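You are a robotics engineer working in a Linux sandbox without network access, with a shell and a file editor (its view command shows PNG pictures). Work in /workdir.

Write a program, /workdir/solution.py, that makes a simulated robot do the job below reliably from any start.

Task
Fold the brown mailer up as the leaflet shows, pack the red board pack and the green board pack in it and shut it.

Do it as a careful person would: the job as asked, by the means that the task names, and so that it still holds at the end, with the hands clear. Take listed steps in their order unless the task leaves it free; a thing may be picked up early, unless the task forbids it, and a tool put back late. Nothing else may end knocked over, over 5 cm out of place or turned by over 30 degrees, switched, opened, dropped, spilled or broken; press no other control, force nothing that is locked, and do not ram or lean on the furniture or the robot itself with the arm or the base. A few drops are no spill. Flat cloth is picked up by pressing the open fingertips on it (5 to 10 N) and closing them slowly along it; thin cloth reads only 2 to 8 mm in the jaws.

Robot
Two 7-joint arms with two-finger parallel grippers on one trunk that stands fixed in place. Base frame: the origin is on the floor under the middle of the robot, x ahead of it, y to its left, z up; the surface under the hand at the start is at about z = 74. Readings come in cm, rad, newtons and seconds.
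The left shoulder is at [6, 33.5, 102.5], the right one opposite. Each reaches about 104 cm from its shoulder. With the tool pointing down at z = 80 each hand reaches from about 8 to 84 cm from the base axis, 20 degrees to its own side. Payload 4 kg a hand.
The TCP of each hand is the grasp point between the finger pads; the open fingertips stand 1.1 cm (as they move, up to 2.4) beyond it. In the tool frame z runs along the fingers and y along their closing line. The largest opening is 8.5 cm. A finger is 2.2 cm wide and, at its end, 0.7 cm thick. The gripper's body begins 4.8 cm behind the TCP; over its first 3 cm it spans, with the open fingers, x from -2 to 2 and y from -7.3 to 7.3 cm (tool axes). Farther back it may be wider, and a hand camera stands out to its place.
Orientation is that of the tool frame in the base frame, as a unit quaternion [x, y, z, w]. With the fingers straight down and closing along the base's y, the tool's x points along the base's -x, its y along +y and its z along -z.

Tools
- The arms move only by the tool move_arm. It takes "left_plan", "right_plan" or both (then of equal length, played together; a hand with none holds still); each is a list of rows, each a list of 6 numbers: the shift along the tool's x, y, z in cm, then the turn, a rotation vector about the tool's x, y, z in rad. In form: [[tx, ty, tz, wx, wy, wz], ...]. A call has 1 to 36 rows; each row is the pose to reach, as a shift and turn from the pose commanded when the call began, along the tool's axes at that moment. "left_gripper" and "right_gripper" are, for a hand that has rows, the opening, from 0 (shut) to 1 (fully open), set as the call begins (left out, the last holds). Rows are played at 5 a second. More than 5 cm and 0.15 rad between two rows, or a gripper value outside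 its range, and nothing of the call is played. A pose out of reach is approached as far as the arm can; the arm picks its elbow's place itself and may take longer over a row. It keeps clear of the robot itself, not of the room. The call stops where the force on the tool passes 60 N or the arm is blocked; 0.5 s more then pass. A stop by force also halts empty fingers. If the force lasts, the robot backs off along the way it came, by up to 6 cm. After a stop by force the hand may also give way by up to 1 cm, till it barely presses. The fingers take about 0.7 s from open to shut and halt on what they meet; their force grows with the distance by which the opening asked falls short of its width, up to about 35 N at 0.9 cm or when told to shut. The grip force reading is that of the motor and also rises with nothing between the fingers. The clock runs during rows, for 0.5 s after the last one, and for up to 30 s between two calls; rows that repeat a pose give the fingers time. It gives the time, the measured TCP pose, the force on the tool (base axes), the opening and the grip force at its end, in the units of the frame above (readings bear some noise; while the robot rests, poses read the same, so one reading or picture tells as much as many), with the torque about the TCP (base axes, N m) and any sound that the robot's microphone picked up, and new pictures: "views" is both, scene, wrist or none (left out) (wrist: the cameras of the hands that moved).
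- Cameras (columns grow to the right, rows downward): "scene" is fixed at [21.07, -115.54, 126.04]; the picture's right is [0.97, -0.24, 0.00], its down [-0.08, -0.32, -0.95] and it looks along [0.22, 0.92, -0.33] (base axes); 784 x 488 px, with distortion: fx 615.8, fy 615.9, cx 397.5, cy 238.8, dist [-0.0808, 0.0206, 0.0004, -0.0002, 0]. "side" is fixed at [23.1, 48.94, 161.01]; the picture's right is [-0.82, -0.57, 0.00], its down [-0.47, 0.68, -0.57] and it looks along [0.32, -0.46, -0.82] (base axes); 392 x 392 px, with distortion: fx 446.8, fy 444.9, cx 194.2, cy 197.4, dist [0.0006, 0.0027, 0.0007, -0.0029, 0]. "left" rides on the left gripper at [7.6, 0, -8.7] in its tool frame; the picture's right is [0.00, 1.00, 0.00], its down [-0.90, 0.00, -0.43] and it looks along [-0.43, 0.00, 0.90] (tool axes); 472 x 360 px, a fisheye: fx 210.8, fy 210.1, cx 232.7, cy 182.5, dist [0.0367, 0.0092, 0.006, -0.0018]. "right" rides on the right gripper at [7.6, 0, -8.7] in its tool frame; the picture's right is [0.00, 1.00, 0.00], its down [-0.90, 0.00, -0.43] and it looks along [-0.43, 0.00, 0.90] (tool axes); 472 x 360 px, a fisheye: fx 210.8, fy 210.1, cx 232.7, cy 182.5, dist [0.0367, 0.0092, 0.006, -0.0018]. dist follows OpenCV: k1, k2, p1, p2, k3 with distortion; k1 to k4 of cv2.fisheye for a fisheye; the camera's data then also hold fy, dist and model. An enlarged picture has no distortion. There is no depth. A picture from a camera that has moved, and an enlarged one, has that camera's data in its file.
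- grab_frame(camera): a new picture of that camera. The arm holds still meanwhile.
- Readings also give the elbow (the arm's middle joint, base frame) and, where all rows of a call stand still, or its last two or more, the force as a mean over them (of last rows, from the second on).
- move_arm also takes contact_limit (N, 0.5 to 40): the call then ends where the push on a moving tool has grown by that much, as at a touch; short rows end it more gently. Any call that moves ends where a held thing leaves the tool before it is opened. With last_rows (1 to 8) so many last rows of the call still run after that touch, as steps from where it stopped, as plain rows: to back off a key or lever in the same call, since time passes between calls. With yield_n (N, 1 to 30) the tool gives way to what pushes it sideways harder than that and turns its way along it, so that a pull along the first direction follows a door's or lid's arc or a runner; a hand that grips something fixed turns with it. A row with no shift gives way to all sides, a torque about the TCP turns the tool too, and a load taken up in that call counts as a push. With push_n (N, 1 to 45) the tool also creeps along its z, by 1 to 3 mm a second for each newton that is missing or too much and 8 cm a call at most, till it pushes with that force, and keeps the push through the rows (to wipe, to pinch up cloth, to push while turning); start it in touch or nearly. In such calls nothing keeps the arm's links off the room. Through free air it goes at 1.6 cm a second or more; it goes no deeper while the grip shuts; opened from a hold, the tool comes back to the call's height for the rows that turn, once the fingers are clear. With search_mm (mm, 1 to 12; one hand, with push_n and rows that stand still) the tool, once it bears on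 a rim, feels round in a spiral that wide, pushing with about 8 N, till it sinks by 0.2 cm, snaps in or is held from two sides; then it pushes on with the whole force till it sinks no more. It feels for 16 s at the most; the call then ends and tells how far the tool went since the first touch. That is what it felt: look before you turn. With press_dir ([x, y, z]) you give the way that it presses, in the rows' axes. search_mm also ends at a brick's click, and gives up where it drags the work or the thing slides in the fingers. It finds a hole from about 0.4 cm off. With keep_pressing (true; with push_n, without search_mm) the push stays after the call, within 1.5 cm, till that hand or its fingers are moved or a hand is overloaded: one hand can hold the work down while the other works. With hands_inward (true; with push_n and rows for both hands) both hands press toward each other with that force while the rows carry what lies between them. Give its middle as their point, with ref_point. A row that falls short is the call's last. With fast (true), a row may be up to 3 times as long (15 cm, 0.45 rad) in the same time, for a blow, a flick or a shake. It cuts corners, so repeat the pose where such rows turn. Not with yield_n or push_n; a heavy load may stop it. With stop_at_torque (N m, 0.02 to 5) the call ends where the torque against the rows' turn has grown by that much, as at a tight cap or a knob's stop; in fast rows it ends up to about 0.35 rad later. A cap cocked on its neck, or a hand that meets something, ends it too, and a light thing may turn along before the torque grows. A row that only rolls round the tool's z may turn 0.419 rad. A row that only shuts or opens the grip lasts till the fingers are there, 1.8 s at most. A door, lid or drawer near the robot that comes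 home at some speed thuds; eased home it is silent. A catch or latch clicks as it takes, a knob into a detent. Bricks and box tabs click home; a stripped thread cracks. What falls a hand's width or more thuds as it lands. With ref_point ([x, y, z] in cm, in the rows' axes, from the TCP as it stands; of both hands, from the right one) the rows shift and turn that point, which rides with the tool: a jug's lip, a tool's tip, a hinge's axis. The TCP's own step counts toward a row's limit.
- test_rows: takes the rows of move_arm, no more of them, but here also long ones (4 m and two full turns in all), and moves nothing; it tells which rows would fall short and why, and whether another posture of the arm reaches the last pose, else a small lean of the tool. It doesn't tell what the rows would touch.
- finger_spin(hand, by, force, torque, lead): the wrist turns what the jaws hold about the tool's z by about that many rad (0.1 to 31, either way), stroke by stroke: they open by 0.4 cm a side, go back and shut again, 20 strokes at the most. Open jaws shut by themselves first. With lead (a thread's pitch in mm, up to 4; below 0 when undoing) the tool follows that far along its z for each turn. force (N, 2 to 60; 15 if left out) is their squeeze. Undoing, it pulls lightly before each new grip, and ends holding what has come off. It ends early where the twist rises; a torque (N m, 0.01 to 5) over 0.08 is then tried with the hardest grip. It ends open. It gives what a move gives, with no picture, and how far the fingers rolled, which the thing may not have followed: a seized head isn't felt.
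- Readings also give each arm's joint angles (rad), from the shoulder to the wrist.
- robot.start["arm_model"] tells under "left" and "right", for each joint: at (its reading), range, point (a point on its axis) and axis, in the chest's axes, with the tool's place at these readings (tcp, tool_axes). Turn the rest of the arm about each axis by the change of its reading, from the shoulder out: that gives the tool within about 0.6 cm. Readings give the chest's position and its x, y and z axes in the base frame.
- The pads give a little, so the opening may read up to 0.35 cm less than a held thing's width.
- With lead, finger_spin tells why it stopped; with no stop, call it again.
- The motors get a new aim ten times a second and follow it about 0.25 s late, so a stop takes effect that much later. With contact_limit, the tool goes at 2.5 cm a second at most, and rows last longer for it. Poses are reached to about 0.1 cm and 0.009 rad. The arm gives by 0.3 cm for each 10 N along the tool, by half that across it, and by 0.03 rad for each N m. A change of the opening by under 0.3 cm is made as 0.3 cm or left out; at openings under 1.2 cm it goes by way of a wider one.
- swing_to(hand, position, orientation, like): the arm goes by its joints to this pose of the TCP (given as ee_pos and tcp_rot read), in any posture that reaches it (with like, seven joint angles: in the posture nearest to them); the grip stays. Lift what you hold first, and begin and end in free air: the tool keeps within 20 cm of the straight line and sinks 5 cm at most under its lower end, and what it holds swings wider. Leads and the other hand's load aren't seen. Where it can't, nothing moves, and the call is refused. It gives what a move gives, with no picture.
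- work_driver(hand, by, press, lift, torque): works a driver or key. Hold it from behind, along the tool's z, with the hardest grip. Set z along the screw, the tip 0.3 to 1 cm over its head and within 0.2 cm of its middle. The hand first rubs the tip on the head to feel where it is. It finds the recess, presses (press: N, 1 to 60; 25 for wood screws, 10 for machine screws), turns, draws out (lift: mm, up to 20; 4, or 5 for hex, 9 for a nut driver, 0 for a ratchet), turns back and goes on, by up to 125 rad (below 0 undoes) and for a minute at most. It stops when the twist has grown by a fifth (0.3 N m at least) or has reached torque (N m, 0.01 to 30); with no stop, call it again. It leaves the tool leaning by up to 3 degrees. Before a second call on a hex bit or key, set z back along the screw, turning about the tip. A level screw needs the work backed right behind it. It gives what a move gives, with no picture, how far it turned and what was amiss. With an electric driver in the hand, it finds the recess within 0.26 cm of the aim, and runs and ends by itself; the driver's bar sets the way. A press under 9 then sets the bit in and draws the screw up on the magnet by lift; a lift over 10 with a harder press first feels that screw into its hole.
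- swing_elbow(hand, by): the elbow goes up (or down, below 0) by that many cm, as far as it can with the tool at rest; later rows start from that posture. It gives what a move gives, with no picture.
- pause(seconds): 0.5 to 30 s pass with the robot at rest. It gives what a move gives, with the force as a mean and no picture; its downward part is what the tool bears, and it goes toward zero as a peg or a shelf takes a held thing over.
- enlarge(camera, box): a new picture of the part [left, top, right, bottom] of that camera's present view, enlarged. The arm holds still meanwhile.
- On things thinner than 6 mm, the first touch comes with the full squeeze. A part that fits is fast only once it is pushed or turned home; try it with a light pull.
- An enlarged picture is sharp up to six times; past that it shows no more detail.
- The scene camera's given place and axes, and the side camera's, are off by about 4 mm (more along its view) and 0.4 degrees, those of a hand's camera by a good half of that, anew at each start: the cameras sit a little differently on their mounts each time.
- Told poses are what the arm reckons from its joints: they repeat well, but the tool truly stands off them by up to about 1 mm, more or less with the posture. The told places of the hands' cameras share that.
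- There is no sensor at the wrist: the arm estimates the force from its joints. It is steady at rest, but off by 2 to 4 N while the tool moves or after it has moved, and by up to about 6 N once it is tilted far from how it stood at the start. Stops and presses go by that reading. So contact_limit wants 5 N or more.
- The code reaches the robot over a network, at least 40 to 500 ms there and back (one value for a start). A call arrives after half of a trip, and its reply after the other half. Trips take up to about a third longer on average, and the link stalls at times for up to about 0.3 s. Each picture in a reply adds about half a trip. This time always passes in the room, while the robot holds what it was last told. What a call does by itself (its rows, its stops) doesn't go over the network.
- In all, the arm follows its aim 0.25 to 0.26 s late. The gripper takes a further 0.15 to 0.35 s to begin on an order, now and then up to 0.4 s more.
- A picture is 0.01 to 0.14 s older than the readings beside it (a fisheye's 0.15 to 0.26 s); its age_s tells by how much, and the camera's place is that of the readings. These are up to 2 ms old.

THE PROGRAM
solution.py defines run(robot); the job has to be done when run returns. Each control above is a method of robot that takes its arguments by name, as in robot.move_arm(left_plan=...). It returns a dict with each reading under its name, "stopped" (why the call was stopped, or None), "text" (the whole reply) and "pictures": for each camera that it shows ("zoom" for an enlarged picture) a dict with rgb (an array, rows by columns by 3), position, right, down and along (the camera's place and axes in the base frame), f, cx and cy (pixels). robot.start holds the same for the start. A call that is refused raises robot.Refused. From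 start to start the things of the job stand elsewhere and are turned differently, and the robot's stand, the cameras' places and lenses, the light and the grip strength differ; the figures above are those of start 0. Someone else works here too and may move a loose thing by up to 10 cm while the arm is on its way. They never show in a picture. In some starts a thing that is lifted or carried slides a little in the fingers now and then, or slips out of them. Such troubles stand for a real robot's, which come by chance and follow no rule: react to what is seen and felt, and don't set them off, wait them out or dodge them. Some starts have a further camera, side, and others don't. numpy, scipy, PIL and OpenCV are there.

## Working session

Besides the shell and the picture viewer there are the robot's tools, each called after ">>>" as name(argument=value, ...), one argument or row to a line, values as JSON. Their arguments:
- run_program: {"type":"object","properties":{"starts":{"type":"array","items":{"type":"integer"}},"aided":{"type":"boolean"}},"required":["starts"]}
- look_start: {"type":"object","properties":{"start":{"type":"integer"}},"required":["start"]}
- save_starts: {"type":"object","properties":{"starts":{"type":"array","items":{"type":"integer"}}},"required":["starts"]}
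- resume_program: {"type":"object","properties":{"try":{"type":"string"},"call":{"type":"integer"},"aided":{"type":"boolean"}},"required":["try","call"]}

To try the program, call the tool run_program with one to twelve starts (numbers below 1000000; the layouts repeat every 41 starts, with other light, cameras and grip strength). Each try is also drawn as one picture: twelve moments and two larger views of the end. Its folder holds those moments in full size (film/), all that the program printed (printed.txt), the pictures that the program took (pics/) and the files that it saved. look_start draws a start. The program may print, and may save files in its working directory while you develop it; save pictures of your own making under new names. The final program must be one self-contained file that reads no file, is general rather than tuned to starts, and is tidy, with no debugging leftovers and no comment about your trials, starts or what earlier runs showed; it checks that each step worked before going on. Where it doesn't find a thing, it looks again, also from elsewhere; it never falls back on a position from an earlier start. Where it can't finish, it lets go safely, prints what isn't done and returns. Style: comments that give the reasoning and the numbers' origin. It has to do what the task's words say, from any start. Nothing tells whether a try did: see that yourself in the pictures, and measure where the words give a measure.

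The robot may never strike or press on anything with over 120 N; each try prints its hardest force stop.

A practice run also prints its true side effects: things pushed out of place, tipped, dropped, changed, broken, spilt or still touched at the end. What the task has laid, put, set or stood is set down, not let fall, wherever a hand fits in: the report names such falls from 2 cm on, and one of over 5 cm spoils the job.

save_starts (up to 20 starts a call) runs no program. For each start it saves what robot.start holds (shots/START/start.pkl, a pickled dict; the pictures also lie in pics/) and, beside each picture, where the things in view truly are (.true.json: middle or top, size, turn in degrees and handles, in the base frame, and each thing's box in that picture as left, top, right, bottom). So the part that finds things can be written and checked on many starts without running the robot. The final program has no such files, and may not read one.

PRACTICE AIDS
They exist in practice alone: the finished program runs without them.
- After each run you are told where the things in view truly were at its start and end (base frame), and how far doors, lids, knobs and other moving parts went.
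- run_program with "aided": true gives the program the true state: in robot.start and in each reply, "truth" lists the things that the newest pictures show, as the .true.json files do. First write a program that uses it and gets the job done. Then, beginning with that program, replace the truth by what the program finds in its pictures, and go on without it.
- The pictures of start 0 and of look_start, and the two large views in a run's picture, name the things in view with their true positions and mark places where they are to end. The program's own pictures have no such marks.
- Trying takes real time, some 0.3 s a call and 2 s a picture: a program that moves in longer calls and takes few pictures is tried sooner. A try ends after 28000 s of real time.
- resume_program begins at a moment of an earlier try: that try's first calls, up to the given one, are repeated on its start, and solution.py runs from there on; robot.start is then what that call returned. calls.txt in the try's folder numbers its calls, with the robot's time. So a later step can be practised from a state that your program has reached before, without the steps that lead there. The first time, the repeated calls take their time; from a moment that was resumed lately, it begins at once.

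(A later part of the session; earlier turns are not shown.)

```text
truly, at the end (base frame, cm): brown mailer middle [55.2, 1.8, 74.1], turned 90.0 degrees; red board pack middle [63.6, 30.5, 75.0], turned -24.0 degrees; brown mailer inside top [54.8, 1.8, 74.2], turned 90.0 degrees; green board pack middle [64.5, -33.0, 75.0], turned 105.0 degrees; brown mailer right lid wing middle [48.8, 11.6, 84.5], turned to -1.1 degrees (shut 90.0, open 0.0); brown mailer left lid wing middle [48.7, -7.8, 84.5], turned to -0.2 degrees (shut 90.0, open 0.0); brown mailer right wall top middle [55.2, 13.6, 78.1], turned to 25.3 degrees (shut 90.0, open 0.0); brown mailer right inner wall middle [55.2, 11.6, 79.2], turned to 78.6 degrees (shut 90.0, open 0.0); brown mailer tuck flap middle [48.3, 1.9, 91.8], turned to 0.7 degrees (shut 90.0, open 0.0); brown mailer left inner wall middle [55.1, -14.2, 75.2], turned to 26.7 degrees (shut 90.0, open 0.0); brown mailer right outer wall middle [55.2, 12.1, 76.0], turned to 52.1 degrees (shut 90.0, open 0.0); brown mailer right back ear middle [51.9, 10.6, 76.5], turned to 87.1 degrees (shut 90.0, open 0.0); brown mailer right front ear middle [58.6, 10.7, 76.5], turned to 84.3 degrees (shut 90.0, open 0.0); brown mailer left wall top middle [55.1, -11.9, 74.1], turned to 0.8 degrees (shut 90.0, open 0.0); brown mailer lid middle [48.8, 1.9, 84.3], turned to -0.3 degrees (shut 90.0, open 0.0); brown mailer left back ear middle [51.8, -6.8, 76.5], turned to 88.4 degrees (shut 90.0, open 0.0)
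truly, parts that move: brown mailer left inner wall turns from 90 (shut) to 0 (open) degrees: 0 at the start, 0 to 51.2 on the way, 26.7 at the end; brown mailer left wall top turns from 90 (shut) to 0 (open) degrees: 0 at the start, 0 to 11.8 on the way, 0.8 at the end; brown mailer left outer wall turns from 90 (shut) to 0 (open) degrees: -0 at the start, -0 to 12.2 on the way, 0.3 at the end; brown mailer left front ear turns from 90 (shut) to 0 (open) degrees: -0 at the start, -26.6 to 155.1 on the way, 87.8 at the end; brown mailer left back ear turns from 90 (shut) to 0 (open) degrees: 0 at the start, -18.7 to 155.8 on the way, 88.4 at the end; brown mailer right front ear turns from 90 (shut) to 0 (open) degrees: -0 at the start, -26.6 to 145.1 on the way, 84.3 at the end; brown mailer right wall top turns from 90 (shut) to 0 (open) degrees: 0 at the start, -2.6 to 53.9 on the way, 25.3 at the end; brown mailer right outer wall turns from 90 (shut) to 0 (open) degrees: -0 at the start, -0.2 to 90.6 on the way, 52.1 at the end
Stopped: locking the right wall failed 5 times. Not done: locking the right wall; locking the left wall; folding the right wing; folding the left wing and the tuck flap; packing the red pack; packing the green pack; shutting the lid

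start 4113: the program ran to its end; ended at 956 s after 417 calls; force stops 0; side effects: none; picture: runs/069_start4113/film.png
truly, at the start (base frame, cm): brown mailer middle [61.1, 15.8, 74.1], turned -55.0 degrees; red board pack middle [64.9, 40.4, 75.0], turned -178.0 degrees; brown mailer inside top [61.4, 16.0, 74.2], turned -55.0 degrees; green board pack middle [71.6, -11.9, 75.0], turned 20.0 degrees; brown mailer left inner wall middle [51.8, 29.2, 74.1], turned to 0.0 degrees (shut 90.0, open 0.0); brown mailer left wall top middle [53.2, 27.1, 74.1], turned to 0.0 degrees (shut 90.0, open 0.0); brown mailer left back ear middle [61.2, 29.3, 74.1], turned to 0.0 degrees (shut 90.0, open 0.0); brown mailer left outer wall middle [54.7, 25.0, 74.1], turned to -0.0 degrees (shut 90.0, open 0.0); brown mailer left lid wing middle [68.8, 32.9, 74.1], turned to 0.0 degrees (shut 90.0, open 0.0); brown mailer left front ear middle [48.4, 20.4, 74.1], turned to -0.0 degrees (shut 90.0, open 0.0); green hose plug middle [71.1, -56.7, 74.7], turned 0.0 degrees; brown mailer back wall middle [67.6, 20.3, 74.1], turned to -0.0 degrees (shut 90.0, open 0.0); red hose plug middle [75.3, -58.2, 74.7], turned 0.0 degrees; brown mailer lid middle [74.1, 24.7, 74.1], turned to -0.0 degrees (shut 90.0, open 0.0); brown mailer front wall middle [54.5, 11.3, 74.1], turned to 0.0 degrees (shut 90.0, open 0.0); brown mailer tuck flap middle [80.3, 29.0, 74.1], turned to -0.0 degrees (shut 90.0, open 0.0)
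truly, at the end (base frame, cm): brown mailer middle [54.4, 1.1, 74.1], turned 93.0 degrees; red board pack middle [54.7, 4.8, 75.2], turned -88.0 degrees; brown mailer inside top [54.0, 1.1, 74.2], turned 93.0 degrees; green board pack middle [55.1, -2.2, 75.2], turned 92.0 degrees; brown mailer right wall top middle [54.1, 9.7, 78.8], turned to 90.4 degrees (shut 90.0, open 0.0); brown mailer left wall top middle [54.8, -7.5, 78.8], turned to 89.7 degrees (shut 90.0, open 0.0); brown mailer right outer wall middle [54.0, 9.9, 76.5], turned to 89.5 degrees (shut 90.0, open 0.0); brown mailer right back ear middle [50.9, 9.5, 76.2], turned to 89.5 degrees (shut 90.0, open 0.0); brown mailer right lid wing middle [54.2, 9.2, 76.9], turned to 87.4 degrees (shut 90.0, open 0.0); brown mailer right inner wall middle [54.1, 9.5, 76.5], turned to 89.8 degrees (shut 90.0, open 0.0); brown mailer right front ear middle [57.2, 9.8, 76.3], turned to 89.5 degrees (shut 90.0, open 0.0); brown mailer left back ear middle [51.7, -7.7, 76.2], turned to 89.5 degrees (shut 90.0, open 0.0); brown mailer left outer wall middle [54.9, -7.8, 76.5], turned to 89.4 degrees (shut 90.0, open 0.0); brown mailer left lid wing middle [55.0, -7.0, 76.9], turned to 87.9 degrees (shut 90.0, open 0.0); brown mailer left inner wall middle [54.8, -7.3, 76.5], turned to 90.2 degrees (shut 90.0, open 0.0); brown mailer left front ear middle [58.0, -7.4, 76.3], turned to 89.5 degrees (shut 90.0, open 0.0)
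truly, parts that move: brown mailer left inner wall turns from 90 (shut) to 0 (open) degrees: 0 at the start, -8.5 to 101 on the way, 90.2 at the end; brown mailer left wall top turns from 90 (shut) to 0 (open) degrees: 0 at the start, 0 to 117.5 on the way, 89.7 at the end; brown mailer left back ear turns from 90 (shut) to 0 (open) degrees: 0 at the start, -18.6 to 153 on the way, 89.5 at the end; brown mailer left outer wall turns from 90 (shut) to 0 (open) degrees: -0 at the start, -0 to 90.5 on the way, 89.4 at the end; brown mailer left lid wing turns from 90 (shut) to 0 (open) degrees: 0 at the start, 0 to 151.8 on the way, 87.9 at the end; brown mailer left front ear turns from 90 (shut) to 0 (open) degrees: -0 at the start, -26 to 155.7 on the way, 89.5 at the end; brown mailer back wall turns from 90 (shut) to 0 (open) degrees: -0 at the start, -0.4 to 148.7 on the way, 90.7 at the end; brown mailer lid turns from 90 (shut) to 0 (open) degrees: -0 at the start, -14.4 to 91.1 on the way, 91.1 at the end
The mailer is folded, holds both packs and is shut.

start 4115: the program ran to its end; ended at 726 s after 325 calls; force stops 0; side effects: none; picture: runs/069_start4115/film.png
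truly, at the start (base frame, cm): brown mailer middle [56.7, -10.8, 74.1], turned -3.0 degrees; red board pack middle [66.0, 18.8, 75.0], turned 40.0 degrees; brown mailer inside top [56.7, -10.4, 74.2], turned -3.0 degrees; green board pack middle [61.7, -39.3, 75.0], turned 102.0 degrees; brown mailer tuck flap middle [57.9, 12.4, 74.1], turned to -0.0 degrees (shut 90.0, open 0.0); brown mailer left lid wing middle [47.8, 5.7, 74.1], turned to 0.0 degrees (shut 90.0, open 0.0); brown mailer lid middle [57.5, 4.9, 74.1], turned to -0.0 degrees (shut 90.0, open 0.0); brown mailer left front ear middle [45.3, -18.1, 74.1], turned to -0.0 degrees (shut 90.0, open 0.0); brown mailer back wall middle [57.1, -2.9, 74.1], turned to -0.0 degrees (shut 90.0, open 0.0); brown mailer right lid wing middle [67.2, 4.7, 74.1], turned to 0.0 degrees (shut 90.0, open 0.0); brown mailer left back ear middle [46.1, -2.5, 74.1], turned to 0.0 degrees (shut 90.0, open 0.0); brown mailer front wall middle [56.3, -18.7, 74.1], turned to 0.0 degrees (shut 90.0, open 0.0); brown mailer left outer wall middle [45.5, -10.3, 74.1], turned to -0.0 degrees (shut 90.0, open 0.0); brown mailer left wall top middle [42.9, -10.1, 74.1], turned to -0.0 degrees (shut 90.0, open 0.0); brown mailer left inner wall middle [40.4, -10.0, 74.1], turned to -0.0 degrees (shut 90.0, open 0.0); brown mailer right back ear middle [68.1, -3.6, 74.1], turned to 0.0 degrees (shut 90.0, open 0.0)
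truly, at the end (base frame, cm): brown mailer middle [50.8, 1.3, 74.1], turned 91.0 degrees; red board pack middle [50.9, 5.1, 75.2], turned 92.0 degrees; brown mailer inside top [50.4, 1.3, 74.2], turned 91.0 degrees; green board pack middle [51.2, -2.0, 75.2], turned 91.0 degrees; brown mailer right wall top middle [50.6, 9.9, 78.8], turned to 90.2 degrees (shut 90.0, open 0.0); brown mailer right outer wall middle [50.6, 10.2, 76.5], turned to 89.5 degrees (shut 90.0, open 0.0); brown mailer left wall top middle [51.0, -7.3, 78.8], turned to 90.9 degrees (shut 90.0, open 0.0); brown mailer right lid wing middle [50.8, 9.4, 76.9], turned to 87.4 degrees (shut 90.0, open 0.0); brown mailer right inner wall middle [50.6, 9.7, 76.5], turned to 90.0 degrees (shut 90.0, open 0.0); brown mailer right back ear middle [47.4, 9.8, 76.2], turned to 89.5 degrees (shut 90.0, open 0.0); brown mailer right front ear middle [53.8, 10.0, 76.3], turned to 89.5 degrees (shut 90.0, open 0.0); brown mailer left outer wall middle [51.0, -7.5, 76.5], turned to 89.4 degrees (shut 90.0, open 0.0); brown mailer left lid wing middle [51.2, -6.7, 76.9], turned to 88.6 degrees (shut 90.0, open 0.0); brown mailer left inner wall middle [51.0, -7.0, 76.5], turned to 88.2 degrees (shut 90.0, open 0.0); brown mailer left back ear middle [47.9, -7.4, 76.2], turned to 89.5 degrees (shut 90.0, open 0.0); brown mailer left front ear middle [54.2, -7.2, 76.3], turned to 89.5 degrees (shut 90.0, open 0.0)
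truly, parts that move: brown mailer tuck flap turns from 90 (shut) to 0 (open) degrees: -0 at the start, -4.6 to 109.6 on the way, 88.4 at the end; brown mailer left lid wing turns from 90 (shut) to 0 (open) degrees: 0 at the start, -0.6 to 151.9 on the way, 88.6 at the end; brown mailer lid turns from 90 (shut) to 0 (open) degrees: -0 at the start, -16.4 to 91 on the way, 91 at the end; brown mailer left front ear turns from 90 (shut) to 0 (open) degrees: -0 at the start, -27.7 to 154.2 on the way, 89.5 at the end; brown mailer back wall turns from 90 (shut) to 0 (open) degrees: -0 at the start, -0.1 to 150.1 on the way, 90.3 at the end; brown mailer right lid wing turns from 90 (shut) to 0 (open) degrees: 0 at the start, -0.3 to 152.1 on the way, 87.4 at the end; brown mailer left back ear turns from 90 (shut) to 0 (open) degrees: 0 at the start, -22.5 to 154.7 on the way, 89.5 at the end; brown mailer front wall turns from 90 (shut) to 0 (open) degrees: 0 at the start, 0 to 149.8 on the way, 89.3 at the end
The mailer is folded, holds both packs and is shut.

start 4116: the program ran to its end; ended at 803 s after 378 calls; force stops 0; side effects: none; picture: runs/069_start4116/film.png
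truly, at the start (base frame, cm): brown mailer middle [56.7, 0.8, 74.1], turned 36.0 degrees; red board pack middle [51.3, 27.6, 75.0], turned -111.0 degrees; brown mailer inside top [56.5, 1.1, 74.2], turned 36.0 degrees; green board pack middle [77.9, -19.8, 75.0], turned -63.0 degrees; brown mailer right lid wing middle [55.3, 19.5, 74.1], turned to 0.0 degrees (shut 90.0, open 0.0); brown mailer left front ear middle [52.3, -12.0, 74.1], turned to -0.0 degrees (shut 90.0, open 0.0); brown mailer lid middle [47.5, 13.6, 74.1], turned to -0.0 degrees (shut 90.0, open 0.0); brown mailer right back ear middle [61.1, 13.6, 74.1], turned to 0.0 degrees (shut 90.0, open 0.0); brown mailer tuck flap middle [43.2, 19.8, 74.1], turned to 0.0 degrees (shut 90.0, open 0.0); brown mailer left inner wall middle [43.5, -8.7, 74.1], turned to 0.0 degrees (shut 90.0, open 0.0); brown mailer left wall top middle [45.5, -7.2, 74.1], turned to 0.0 degrees (shut 90.0, open 0.0); brown mailer back wall middle [52.1, 7.3, 74.1], turned to -0.0 degrees (shut 90.0, open 0.0); brown mailer left outer wall middle [47.6, -5.7, 74.1], turned to -0.0 degrees (shut 90.0, open 0.0); brown mailer right outer wall middle [65.8, 7.3, 74.1], turned to -0.0 degrees (shut 90.0, open 0.0); brown mailer front wall middle [61.4, -5.6, 74.1], turned to 0.0 degrees (shut 90.0, open 0.0); brown mailer right wall top middle [67.9, 8.8, 74.1], turned to 0.0 degrees (shut 90.0, open 0.0)
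truly, at the end (base frame, cm): brown mailer middle [51.1, 1.1, 74.1], turned 91.0 degrees; red board pack middle [51.1, 4.5, 75.2], turned -89.0 degrees; brown mailer inside top [50.7, 1.1, 74.2], turned 91.0 degrees; green board pack middle [51.6, -2.3, 75.2], turned -89.0 degrees; brown mailer right wall top middle [50.9, 9.7, 78.8], turned to 90.7 degrees (shut 90.0, open 0.0); brown mailer left wall top middle [51.3, -7.5, 78.8], turned to 90.2 degrees (shut 90.0, open 0.0); brown mailer right outer wall middle [50.9, 9.9, 76.5], turned to 89.5 degrees (shut 90.0, open 0.0); brown mailer right lid wing middle [51.1, 9.2, 76.9], turned to 87.3 degrees (shut 90.0, open 0.0); brown mailer right inner wall middle [50.9, 9.5, 76.5], turned to 89.6 degrees (shut 90.0, open 0.0); brown mailer right back ear middle [47.8, 9.6, 76.2], turned to 89.5 degrees (shut 90.0, open 0.0); brown mailer right front ear middle [54.1, 9.8, 76.3], turned to 89.5 degrees (shut 90.0, open 0.0); brown mailer left outer wall middle [51.3, -7.8, 76.5], turned to 89.4 degrees (shut 90.0, open 0.0); brown mailer left lid wing middle [51.5, -7.0, 76.9], turned to 88.0 degrees (shut 90.0, open 0.0); brown mailer left inner wall middle [51.3, -7.3, 76.5], turned to 89.6 degrees (shut 90.0, open 0.0); brown mailer left back ear middle [48.2, -7.6, 76.2], turned to 89.5 degrees (shut 90.0, open 0.0); brown mailer left front ear middle [54.5, -7.4, 76.3], turned to 89.5 degrees (shut 90.0, open 0.0)
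truly, parts that move: brown mailer right lid wing turns from 90 (shut) to 0 (open) degrees: 0 at the start, 0 to 147.5 on the way, 87.3 at the end; brown mailer left front ear turns from 90 (shut) to 0 (open) degrees: -0 at the start, -27.7 to 156.1 on the way, 89.5 at the end; brown mailer lid turns from 90 (shut) to 0 (open) degrees: -0 at the start, -15.1 to 91.1 on the way, 91.1 at the end; brown mailer right back ear turns from 90 (shut) to 0 (open) degrees: 0 at the start, -22.3 to 155 on the way, 89.5 at the end; brown mailer tuck flap turns from 90 (shut) to 0 (open) degrees: 0 at the start, -5.6 to 106.3 on the way, 88.4 at the end; brown mailer left inner wall turns from 90 (shut) to 0 (open) degrees: 0 at the start, -17.4 to 102.3 on the way, 89.6 at the end; brown mailer left wall top turns from 90 (shut) to 0 (open) degrees: 0 at the start, -0.1 to 126.5 on the way, 90.2 at the end; brown mailer back wall turns from 90 (shut) to 0 (open) degrees: -0 at the start, -0.1 to 150 on the way, 90.6 at the end
The mailer is folded, holds both packs and is shut.

start 4117: the program ran to its end; ended at 698 s after 335 calls; force stops 0; side effects: none; picture: runs/069_start4117/film.png
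truly, at the start (base frame, cm): brown mailer middle [60.1, -7.0, 74.1], turned 160.0 degrees; red board pack middle [61.8, 28.8, 75.0], turned -81.0 degrees; brown mailer inside top [59.9, -7.4, 74.2], turned 160.0 degrees; green board pack middle [74.7, -31.1, 75.0], turned -132.0 degrees; brown mailer tuck flap middle [52.2, -29.0, 74.1], turned to -0.0 degrees (shut 90.0, open 0.0); brown mailer right lid wing middle [45.5, -18.9, 74.1], turned to 0.0 degrees (shut 90.0, open 0.0); brown mailer lid middle [54.7, -21.9, 74.1], turned to -0.0 degrees (shut 90.0, open 0.0); brown mailer right front ear middle [52.3, 4.0, 74.1], turned to -0.0 degrees (shut 90.0, open 0.0); brown mailer right inner wall middle [44.7, -1.5, 74.1], turned to 0.0 degrees (shut 90.0, open 0.0); brown mailer right wall top middle [47.1, -2.4, 74.1], turned to 0.0 degrees (shut 90.0, open 0.0); brown mailer back wall middle [57.4, -14.5, 74.1], turned to -0.0 degrees (shut 90.0, open 0.0); brown mailer right back ear middle [47.1, -10.7, 74.1], turned to 0.0 degrees (shut 90.0, open 0.0); brown mailer left lid wing middle [63.8, -25.4, 74.1], turned to 0.0 degrees (shut 90.0, open 0.0); brown mailer right outer wall middle [49.5, -3.2, 74.1], turned to -0.0 degrees (shut 90.0, open 0.0); brown mailer front wall middle [62.7, 0.4, 74.1], turned to 0.0 degrees (shut 90.0, open 0.0); brown mailer left back ear middle [67.8, -18.1, 74.1], turned to 0.0 degrees (shut 90.0, open 0.0)
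truly, at the end (base frame, cm): brown mailer middle [54.3, -1.1, 74.1], turned 88.0 degrees; brown mailer inside top [53.9, -1.1, 74.2], turned 88.0 degrees; green board pack middle [54.5, -4.4, 75.2], turned 88.0 degrees; brown mailer left wall top middle [53.9, -9.7, 78.8], turned to 90.2 degrees (shut 90.0, open 0.0); brown mailer right wall top middle [54.6, 7.5, 78.8], turned to 90.6 degrees (shut 90.0, open 0.0); brown mailer left outer wall middle [53.9, -9.9, 76.5], turned to 89.4 degrees (shut 90.0, open 0.0); brown mailer left back ear middle [50.8, -9.6, 76.2], turned to 89.5 degrees (shut 90.0, open 0.0); brown mailer left lid wing middle [54.1, -9.1, 76.9], turned to 87.9 degrees (shut 90.0, open 0.0); brown mailer left inner wall middle [54.0, -9.4, 76.5], turned to 89.7 degrees (shut 90.0, open 0.0); brown mailer left front ear middle [57.1, -9.8, 76.3], turned to 89.5 degrees (shut 90.0, open 0.0); brown mailer right back ear middle [51.5, 7.7, 76.2], turned to 89.5 degrees (shut 90.0, open 0.0); brown mailer right outer wall middle [54.6, 7.8, 76.5], turned to 89.5 degrees (shut 90.0, open 0.0); brown mailer right lid wing middle [54.8, 7.0, 76.9], turned to 87.3 degrees (shut 90.0, open 0.0); brown mailer right inner wall middle [54.6, 7.3, 76.5], turned to 89.8 degrees (shut 90.0, open 0.0); brown mailer right front ear middle [57.8, 7.4, 76.3], turned to 89.5 degrees (shut 90.0, open 0.0); brown mailer lid middle [54.3, -1.1, 78.6], turned to 91.2 degrees (shut 90.0, open 0.0)
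truly, parts that move: brown mailer tuck flap turns from 90 (shut) to 0 (open) degrees: -0 at the start, -6.2 to 104.6 on the way, 88.2 at the end; brown mailer right lid wing turns from 90 (shut) to 0 (open) degrees: 0 at the start, 0 to 150.2 on the way, 87.3 at the end; brown mailer lid turns from 90 (shut) to 0 (open) degrees: -0 at the start, -15 to 91.2 on the way, 91.2 at the end; brown mailer right front ear turns from 90 (shut) to 0 (open) degrees: -0 at the start, -27 to 157.7 on the way, 89.5 at the end; brown mailer right inner wall turns from 90 (shut) to 0 (open) degrees: 0 at the start, -27.9 to 106.7 on the way, 89.8 at the end; brown mailer right wall top turns from 90 (shut) to 0 (open) degrees: 0 at the start, 0 to 134.4 on the way, 90.6 at the end; brown mailer back wall turns from 90 (shut) to 0 (open) degrees: -0 at the start, -0.3 to 150.4 on the way, 90.2 at the end; brown mailer right back ear turns from 90 (shut) to 0 (open) degrees: 0 at the start, -23.3 to 151.2 on the way, 89.5 at the end
The mailer is folded, holds both packs and is shut.

start 4118: the program ran to its end; ended at 833 s after 352 calls; force stops 0; side effects: none; picture: runs/069_start4118/film.png
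truly, at the start (base frame, cm): brown mailer middle [48.7, -4.5, 74.1], turned 59.0 degrees; red board pack middle [44.8, 27.5, 75.0], turned -95.0 degrees; brown mailer inside top [48.4, -4.2, 74.2], turned 59.0 degrees; green board pack middle [53.4, -22.8, 75.0], turned 98.0 degrees; brown mailer left front ear middle [49.8, -17.9, 74.1], turned to -0.0 degrees (shut 90.0, open 0.0); brown mailer left outer wall middle [43.0, -14.1, 74.1], turned to -0.0 degrees (shut 90.0, open 0.0); brown mailer left wall top middle [41.7, -16.3, 74.1], turned to 0.0 degrees (shut 90.0, open 0.0); brown mailer left inner wall middle [40.4, -18.5, 74.1], turned to 0.0 degrees (shut 90.0, open 0.0); brown mailer right inner wall middle [57.1, 9.6, 74.1], turned to 0.0 degrees (shut 90.0, open 0.0); brown mailer right back ear middle [47.7, 9.0, 74.1], turned to 0.0 degrees (shut 90.0, open 0.0); brown mailer front wall middle [55.5, -8.5, 74.1], turned to 0.0 degrees (shut 90.0, open 0.0); brown mailer right wall top middle [55.8, 7.4, 74.1], turned to 0.0 degrees (shut 90.0, open 0.0); brown mailer right outer wall middle [54.5, 5.2, 74.1], turned to -0.0 degrees (shut 90.0, open 0.0); brown mailer right lid wing middle [39.9, 12.1, 74.1], turned to 0.0 degrees (shut 90.0, open 0.0); brown mailer left back ear middle [36.4, -9.9, 74.1], turned to 0.0 degrees (shut 90.0, open 0.0); leaflet middle [76.0, 6.5, 87.3], turned -84.0 degrees
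truly, at the end (base frame, cm): brown mailer middle [47.2, -1.2, 74.1], turned 89.0 degrees; red board pack middle [47.6, 2.6, 75.2], turned -91.0 degrees; brown mailer inside top [46.8, -1.2, 74.2], turned 89.0 degrees; green board pack middle [47.4, -4.4, 75.2], turned 89.0 degrees; brown mailer left wall top middle [47.1, -9.9, 78.8], turned to 90.5 degrees (shut 90.0, open 0.0); brown mailer right wall top middle [47.4, 7.4, 78.8], turned to 91.5 degrees (shut 90.0, open 0.0); brown mailer left outer wall middle [47.0, -10.1, 76.5], turned to 89.4 degrees (shut 90.0, open 0.0); brown mailer left front ear middle [50.3, -9.9, 76.3], turned to 89.5 degrees (shut 90.0, open 0.0); brown mailer left lid wing middle [47.2, -9.3, 76.9], turned to 88.2 degrees (shut 90.0, open 0.0); brown mailer left inner wall middle [47.1, -9.6, 76.5], turned to 89.0 degrees (shut 90.0, open 0.0); brown mailer left back ear middle [43.9, -9.8, 76.2], turned to 89.5 degrees (shut 90.0, open 0.0); brown mailer right outer wall middle [47.4, 7.6, 76.5], turned to 89.5 degrees (shut 90.0, open 0.0); brown mailer right front ear middle [50.6, 7.3, 76.3], turned to 89.5 degrees (shut 90.0, open 0.0); brown mailer right lid wing middle [47.6, 6.8, 76.9], turned to 87.5 degrees (shut 90.0, open 0.0); brown mailer right inner wall middle [47.4, 7.1, 76.5], turned to 88.8 degrees (shut 90.0, open 0.0); brown mailer right back ear middle [44.3, 7.4, 76.2], turned to 89.5 degrees (shut 90.0, open 0.0)
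truly, parts that move: brown mailer left front ear turns from 90 (shut) to 0 (open) degrees: -0 at the start, -27.7 to 156.4 on the way, 89.5 at the end; brown mailer left outer wall turns from 90 (shut) to 0 (open) degrees: -0 at the start, -0.1 to 90.5 on the way, 89.4 at the end; brown mailer left wall top turns from 90 (shut) to 0 (open) degrees: 0 at the start, 0 to 129.7 on the way, 90.5 at the end; brown mailer left inner wall turns from 90 (shut) to 0 (open) degrees: 0 at the start, -25 to 106.2 on the way, 89 at the end; brown mailer right inner wall turns from 90 (shut) to 0 (open) degrees: 0 at the start, -24 to 101.5 on the way, 88.8 at the end; brown mailer right back ear turns from 90 (shut) to 0 (open) degrees: 0 at the start, -23.3 to 155.6 on the way, 89.5 at the end; brown mailer front wall turns from 90 (shut) to 0 (open) degrees: 0 at the start, 0 to 149.3 on the way, 89.5 at the end; brown mailer right wall top turns from 90 (shut) to 0 (open) degrees: 0 at the start, 0 to 132.7 on the way, 91.5 at the end
The mailer is folded, holds both packs and is shut.

start 4119: the program ran to its end; ended at 686 s after 323 calls; force stops 0; side effects: none; picture: runs/069_start4119/film.png
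truly, at the start (base frame, cm): brown mailer middle [61.5, 2.2, 74.1], turned 102.0 degrees; red board pack middle [64.9, 30.1, 75.0], turned -136.0 degrees; brown mailer inside top [61.2, 2.1, 74.2], turned 102.0 degrees; green board pack middle [54.9, -31.6, 75.0], turned -113.0 degrees; brown mailer right inner wall middle [58.2, 18.2, 74.1], turned to 0.0 degrees (shut 90.0, open 0.0); brown mailer right wall top middle [58.8, 15.7, 74.1], turned to 0.0 degrees (shut 90.0, open 0.0); brown mailer right outer wall middle [59.3, 13.2, 74.1], turned to -0.0 degrees (shut 90.0, open 0.0); brown mailer right back ear middle [51.7, 11.4, 74.1], turned to 0.0 degrees (shut 90.0, open 0.0); brown mailer right front ear middle [67.0, 14.6, 74.1], turned to -0.0 degrees (shut 90.0, open 0.0); brown mailer right lid wing middle [43.9, 8.5, 74.1], turned to 0.0 degrees (shut 90.0, open 0.0); brown mailer left lid wing middle [47.8, -10.6, 74.1], turned to 0.0 degrees (shut 90.0, open 0.0); brown mailer back wall middle [53.8, 0.6, 74.1], turned to -0.0 degrees (shut 90.0, open 0.0); brown mailer left back ear middle [56.1, -10.1, 74.1], turned to 0.0 degrees (shut 90.0, open 0.0); brown mailer tuck flap middle [38.7, -2.5, 74.1], turned to -0.0 degrees (shut 90.0, open 0.0); brown mailer lid middle [46.1, -1.0, 74.1], turned to -0.0 degrees (shut 90.0, open 0.0); brown mailer front wall middle [69.3, 3.8, 74.1], turned to 0.0 degrees (shut 90.0, open 0.0)
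truly, at the end (base frame, cm): brown mailer middle [50.8, -1.0, 74.1], turned 89.0 degrees; brown mailer inside top [50.4, -1.0, 74.2], turned 89.0 degrees; green board pack middle [51.2, -4.3, 75.2], turned -91.0 degrees; brown mailer left wall top middle [50.6, -9.6, 78.8], turned to 90.6 degrees (shut 90.0, open 0.0); brown mailer right wall top middle [50.9, 7.6, 78.8], turned to 90.4 degrees (shut 90.0, open 0.0); brown mailer left outer wall middle [50.6, -9.8, 76.5], turned to 89.4 degrees (shut 90.0, open 0.0); brown mailer left lid wing middle [50.8, -9.1, 76.9], turned to 87.9 degrees (shut 90.0, open 0.0); brown mailer left inner wall middle [50.6, -9.4, 76.5], turned to 89.2 degrees (shut 90.0, open 0.0); brown mailer left back ear middle [47.5, -9.5, 76.2], turned to 89.5 degrees (shut 90.0, open 0.0); brown mailer left front ear middle [53.8, -9.7, 76.3], turned to 89.5 degrees (shut 90.0, open 0.0); brown mailer right outer wall middle [50.9, 7.9, 76.5], turned to 89.5 degrees (shut 90.0, open 0.0); brown mailer right lid wing middle [51.1, 7.1, 76.9], turned to 87.3 degrees (shut 90.0, open 0.0); brown mailer right inner wall middle [50.9, 7.4, 76.5], turned to 89.9 degrees (shut 90.0, open 0.0); brown mailer right back ear middle [47.8, 7.7, 76.2], turned to 89.5 degrees (shut 90.0, open 0.0); brown mailer lid middle [50.7, -1.0, 78.6], turned to 91.2 degrees (shut 90.0, open 0.0); brown mailer back wall middle [45.2, -0.9, 76.4], turned to 91.0 degrees (shut 90.0, open 0.0)
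truly, parts that move: brown mailer right inner wall turns from 90 (shut) to 0 (open) degrees: 0 at the start, -24.2 to 106.2 on the way, 89.9 at the end; brown mailer right wall top turns from 90 (shut) to 0 (open) degrees: 0 at the start, 0 to 129.8 on the way, 90.4 at the end; brown mailer right outer wall turns from 90 (shut) to 0 (open) degrees: -0 at the start, -0.2 to 90.5 on the way, 89.5 at the end; brown mailer right back ear turns from 90 (shut) to 0 (open) degrees: 0 at the start, -23.8 to 153.6 on the way, 89.5 at the end; brown mailer right front ear turns from 90 (shut) to 0 (open) degrees: -0 at the start, -27.7 to 157.2 on the way, 89.5 at the end; brown mailer right lid wing turns from 90 (shut) to 0 (open) degrees: 0 at the start, 0 to 148.2 on the way, 87.3 at the end; brown mailer left lid wing turns from 90 (shut) to 0 (open) degrees: 0 at the start, 0 to 150.7 on the way, 87.9 at the end; brown mailer back wall turns from 90 (shut) to 0 (open) degrees: -0 at the start, -0 to 150.6 on the way, 91 at the end
The mailer is folded, holds both packs and is shut.
```

```bash
cd /workdir && cmp solution.py /tmp/solution_064.py && echo same && ls && ls runs | tail -20 && cat runs/069_start4112/printed.txt && ./ends 69
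```

```text
same
ed.py
ends
fin
inj
lg
mk.sh
pics
reg.py
runs
seq
shots
sm
solution.py
src
st
start0
summ.py
viz.py
z.py
068_start33
068_start34
068_start35
068_start36
068_start37
068_start38
068_start39
068_start40
069_start4100
069_start4105
069_start4109
069_start4110
069_start4111
069_start4112
069_start4113
069_start4115
069_start4116
069_start4117
069_start4118
069_start4119
Stopped: locking the right wall failed 5 times. Not done: locking the right wall; locking the left wall; folding the right wing; folding the left wing and the tuck flap; packing the red pack; packing the green pack; shutting the lid
```

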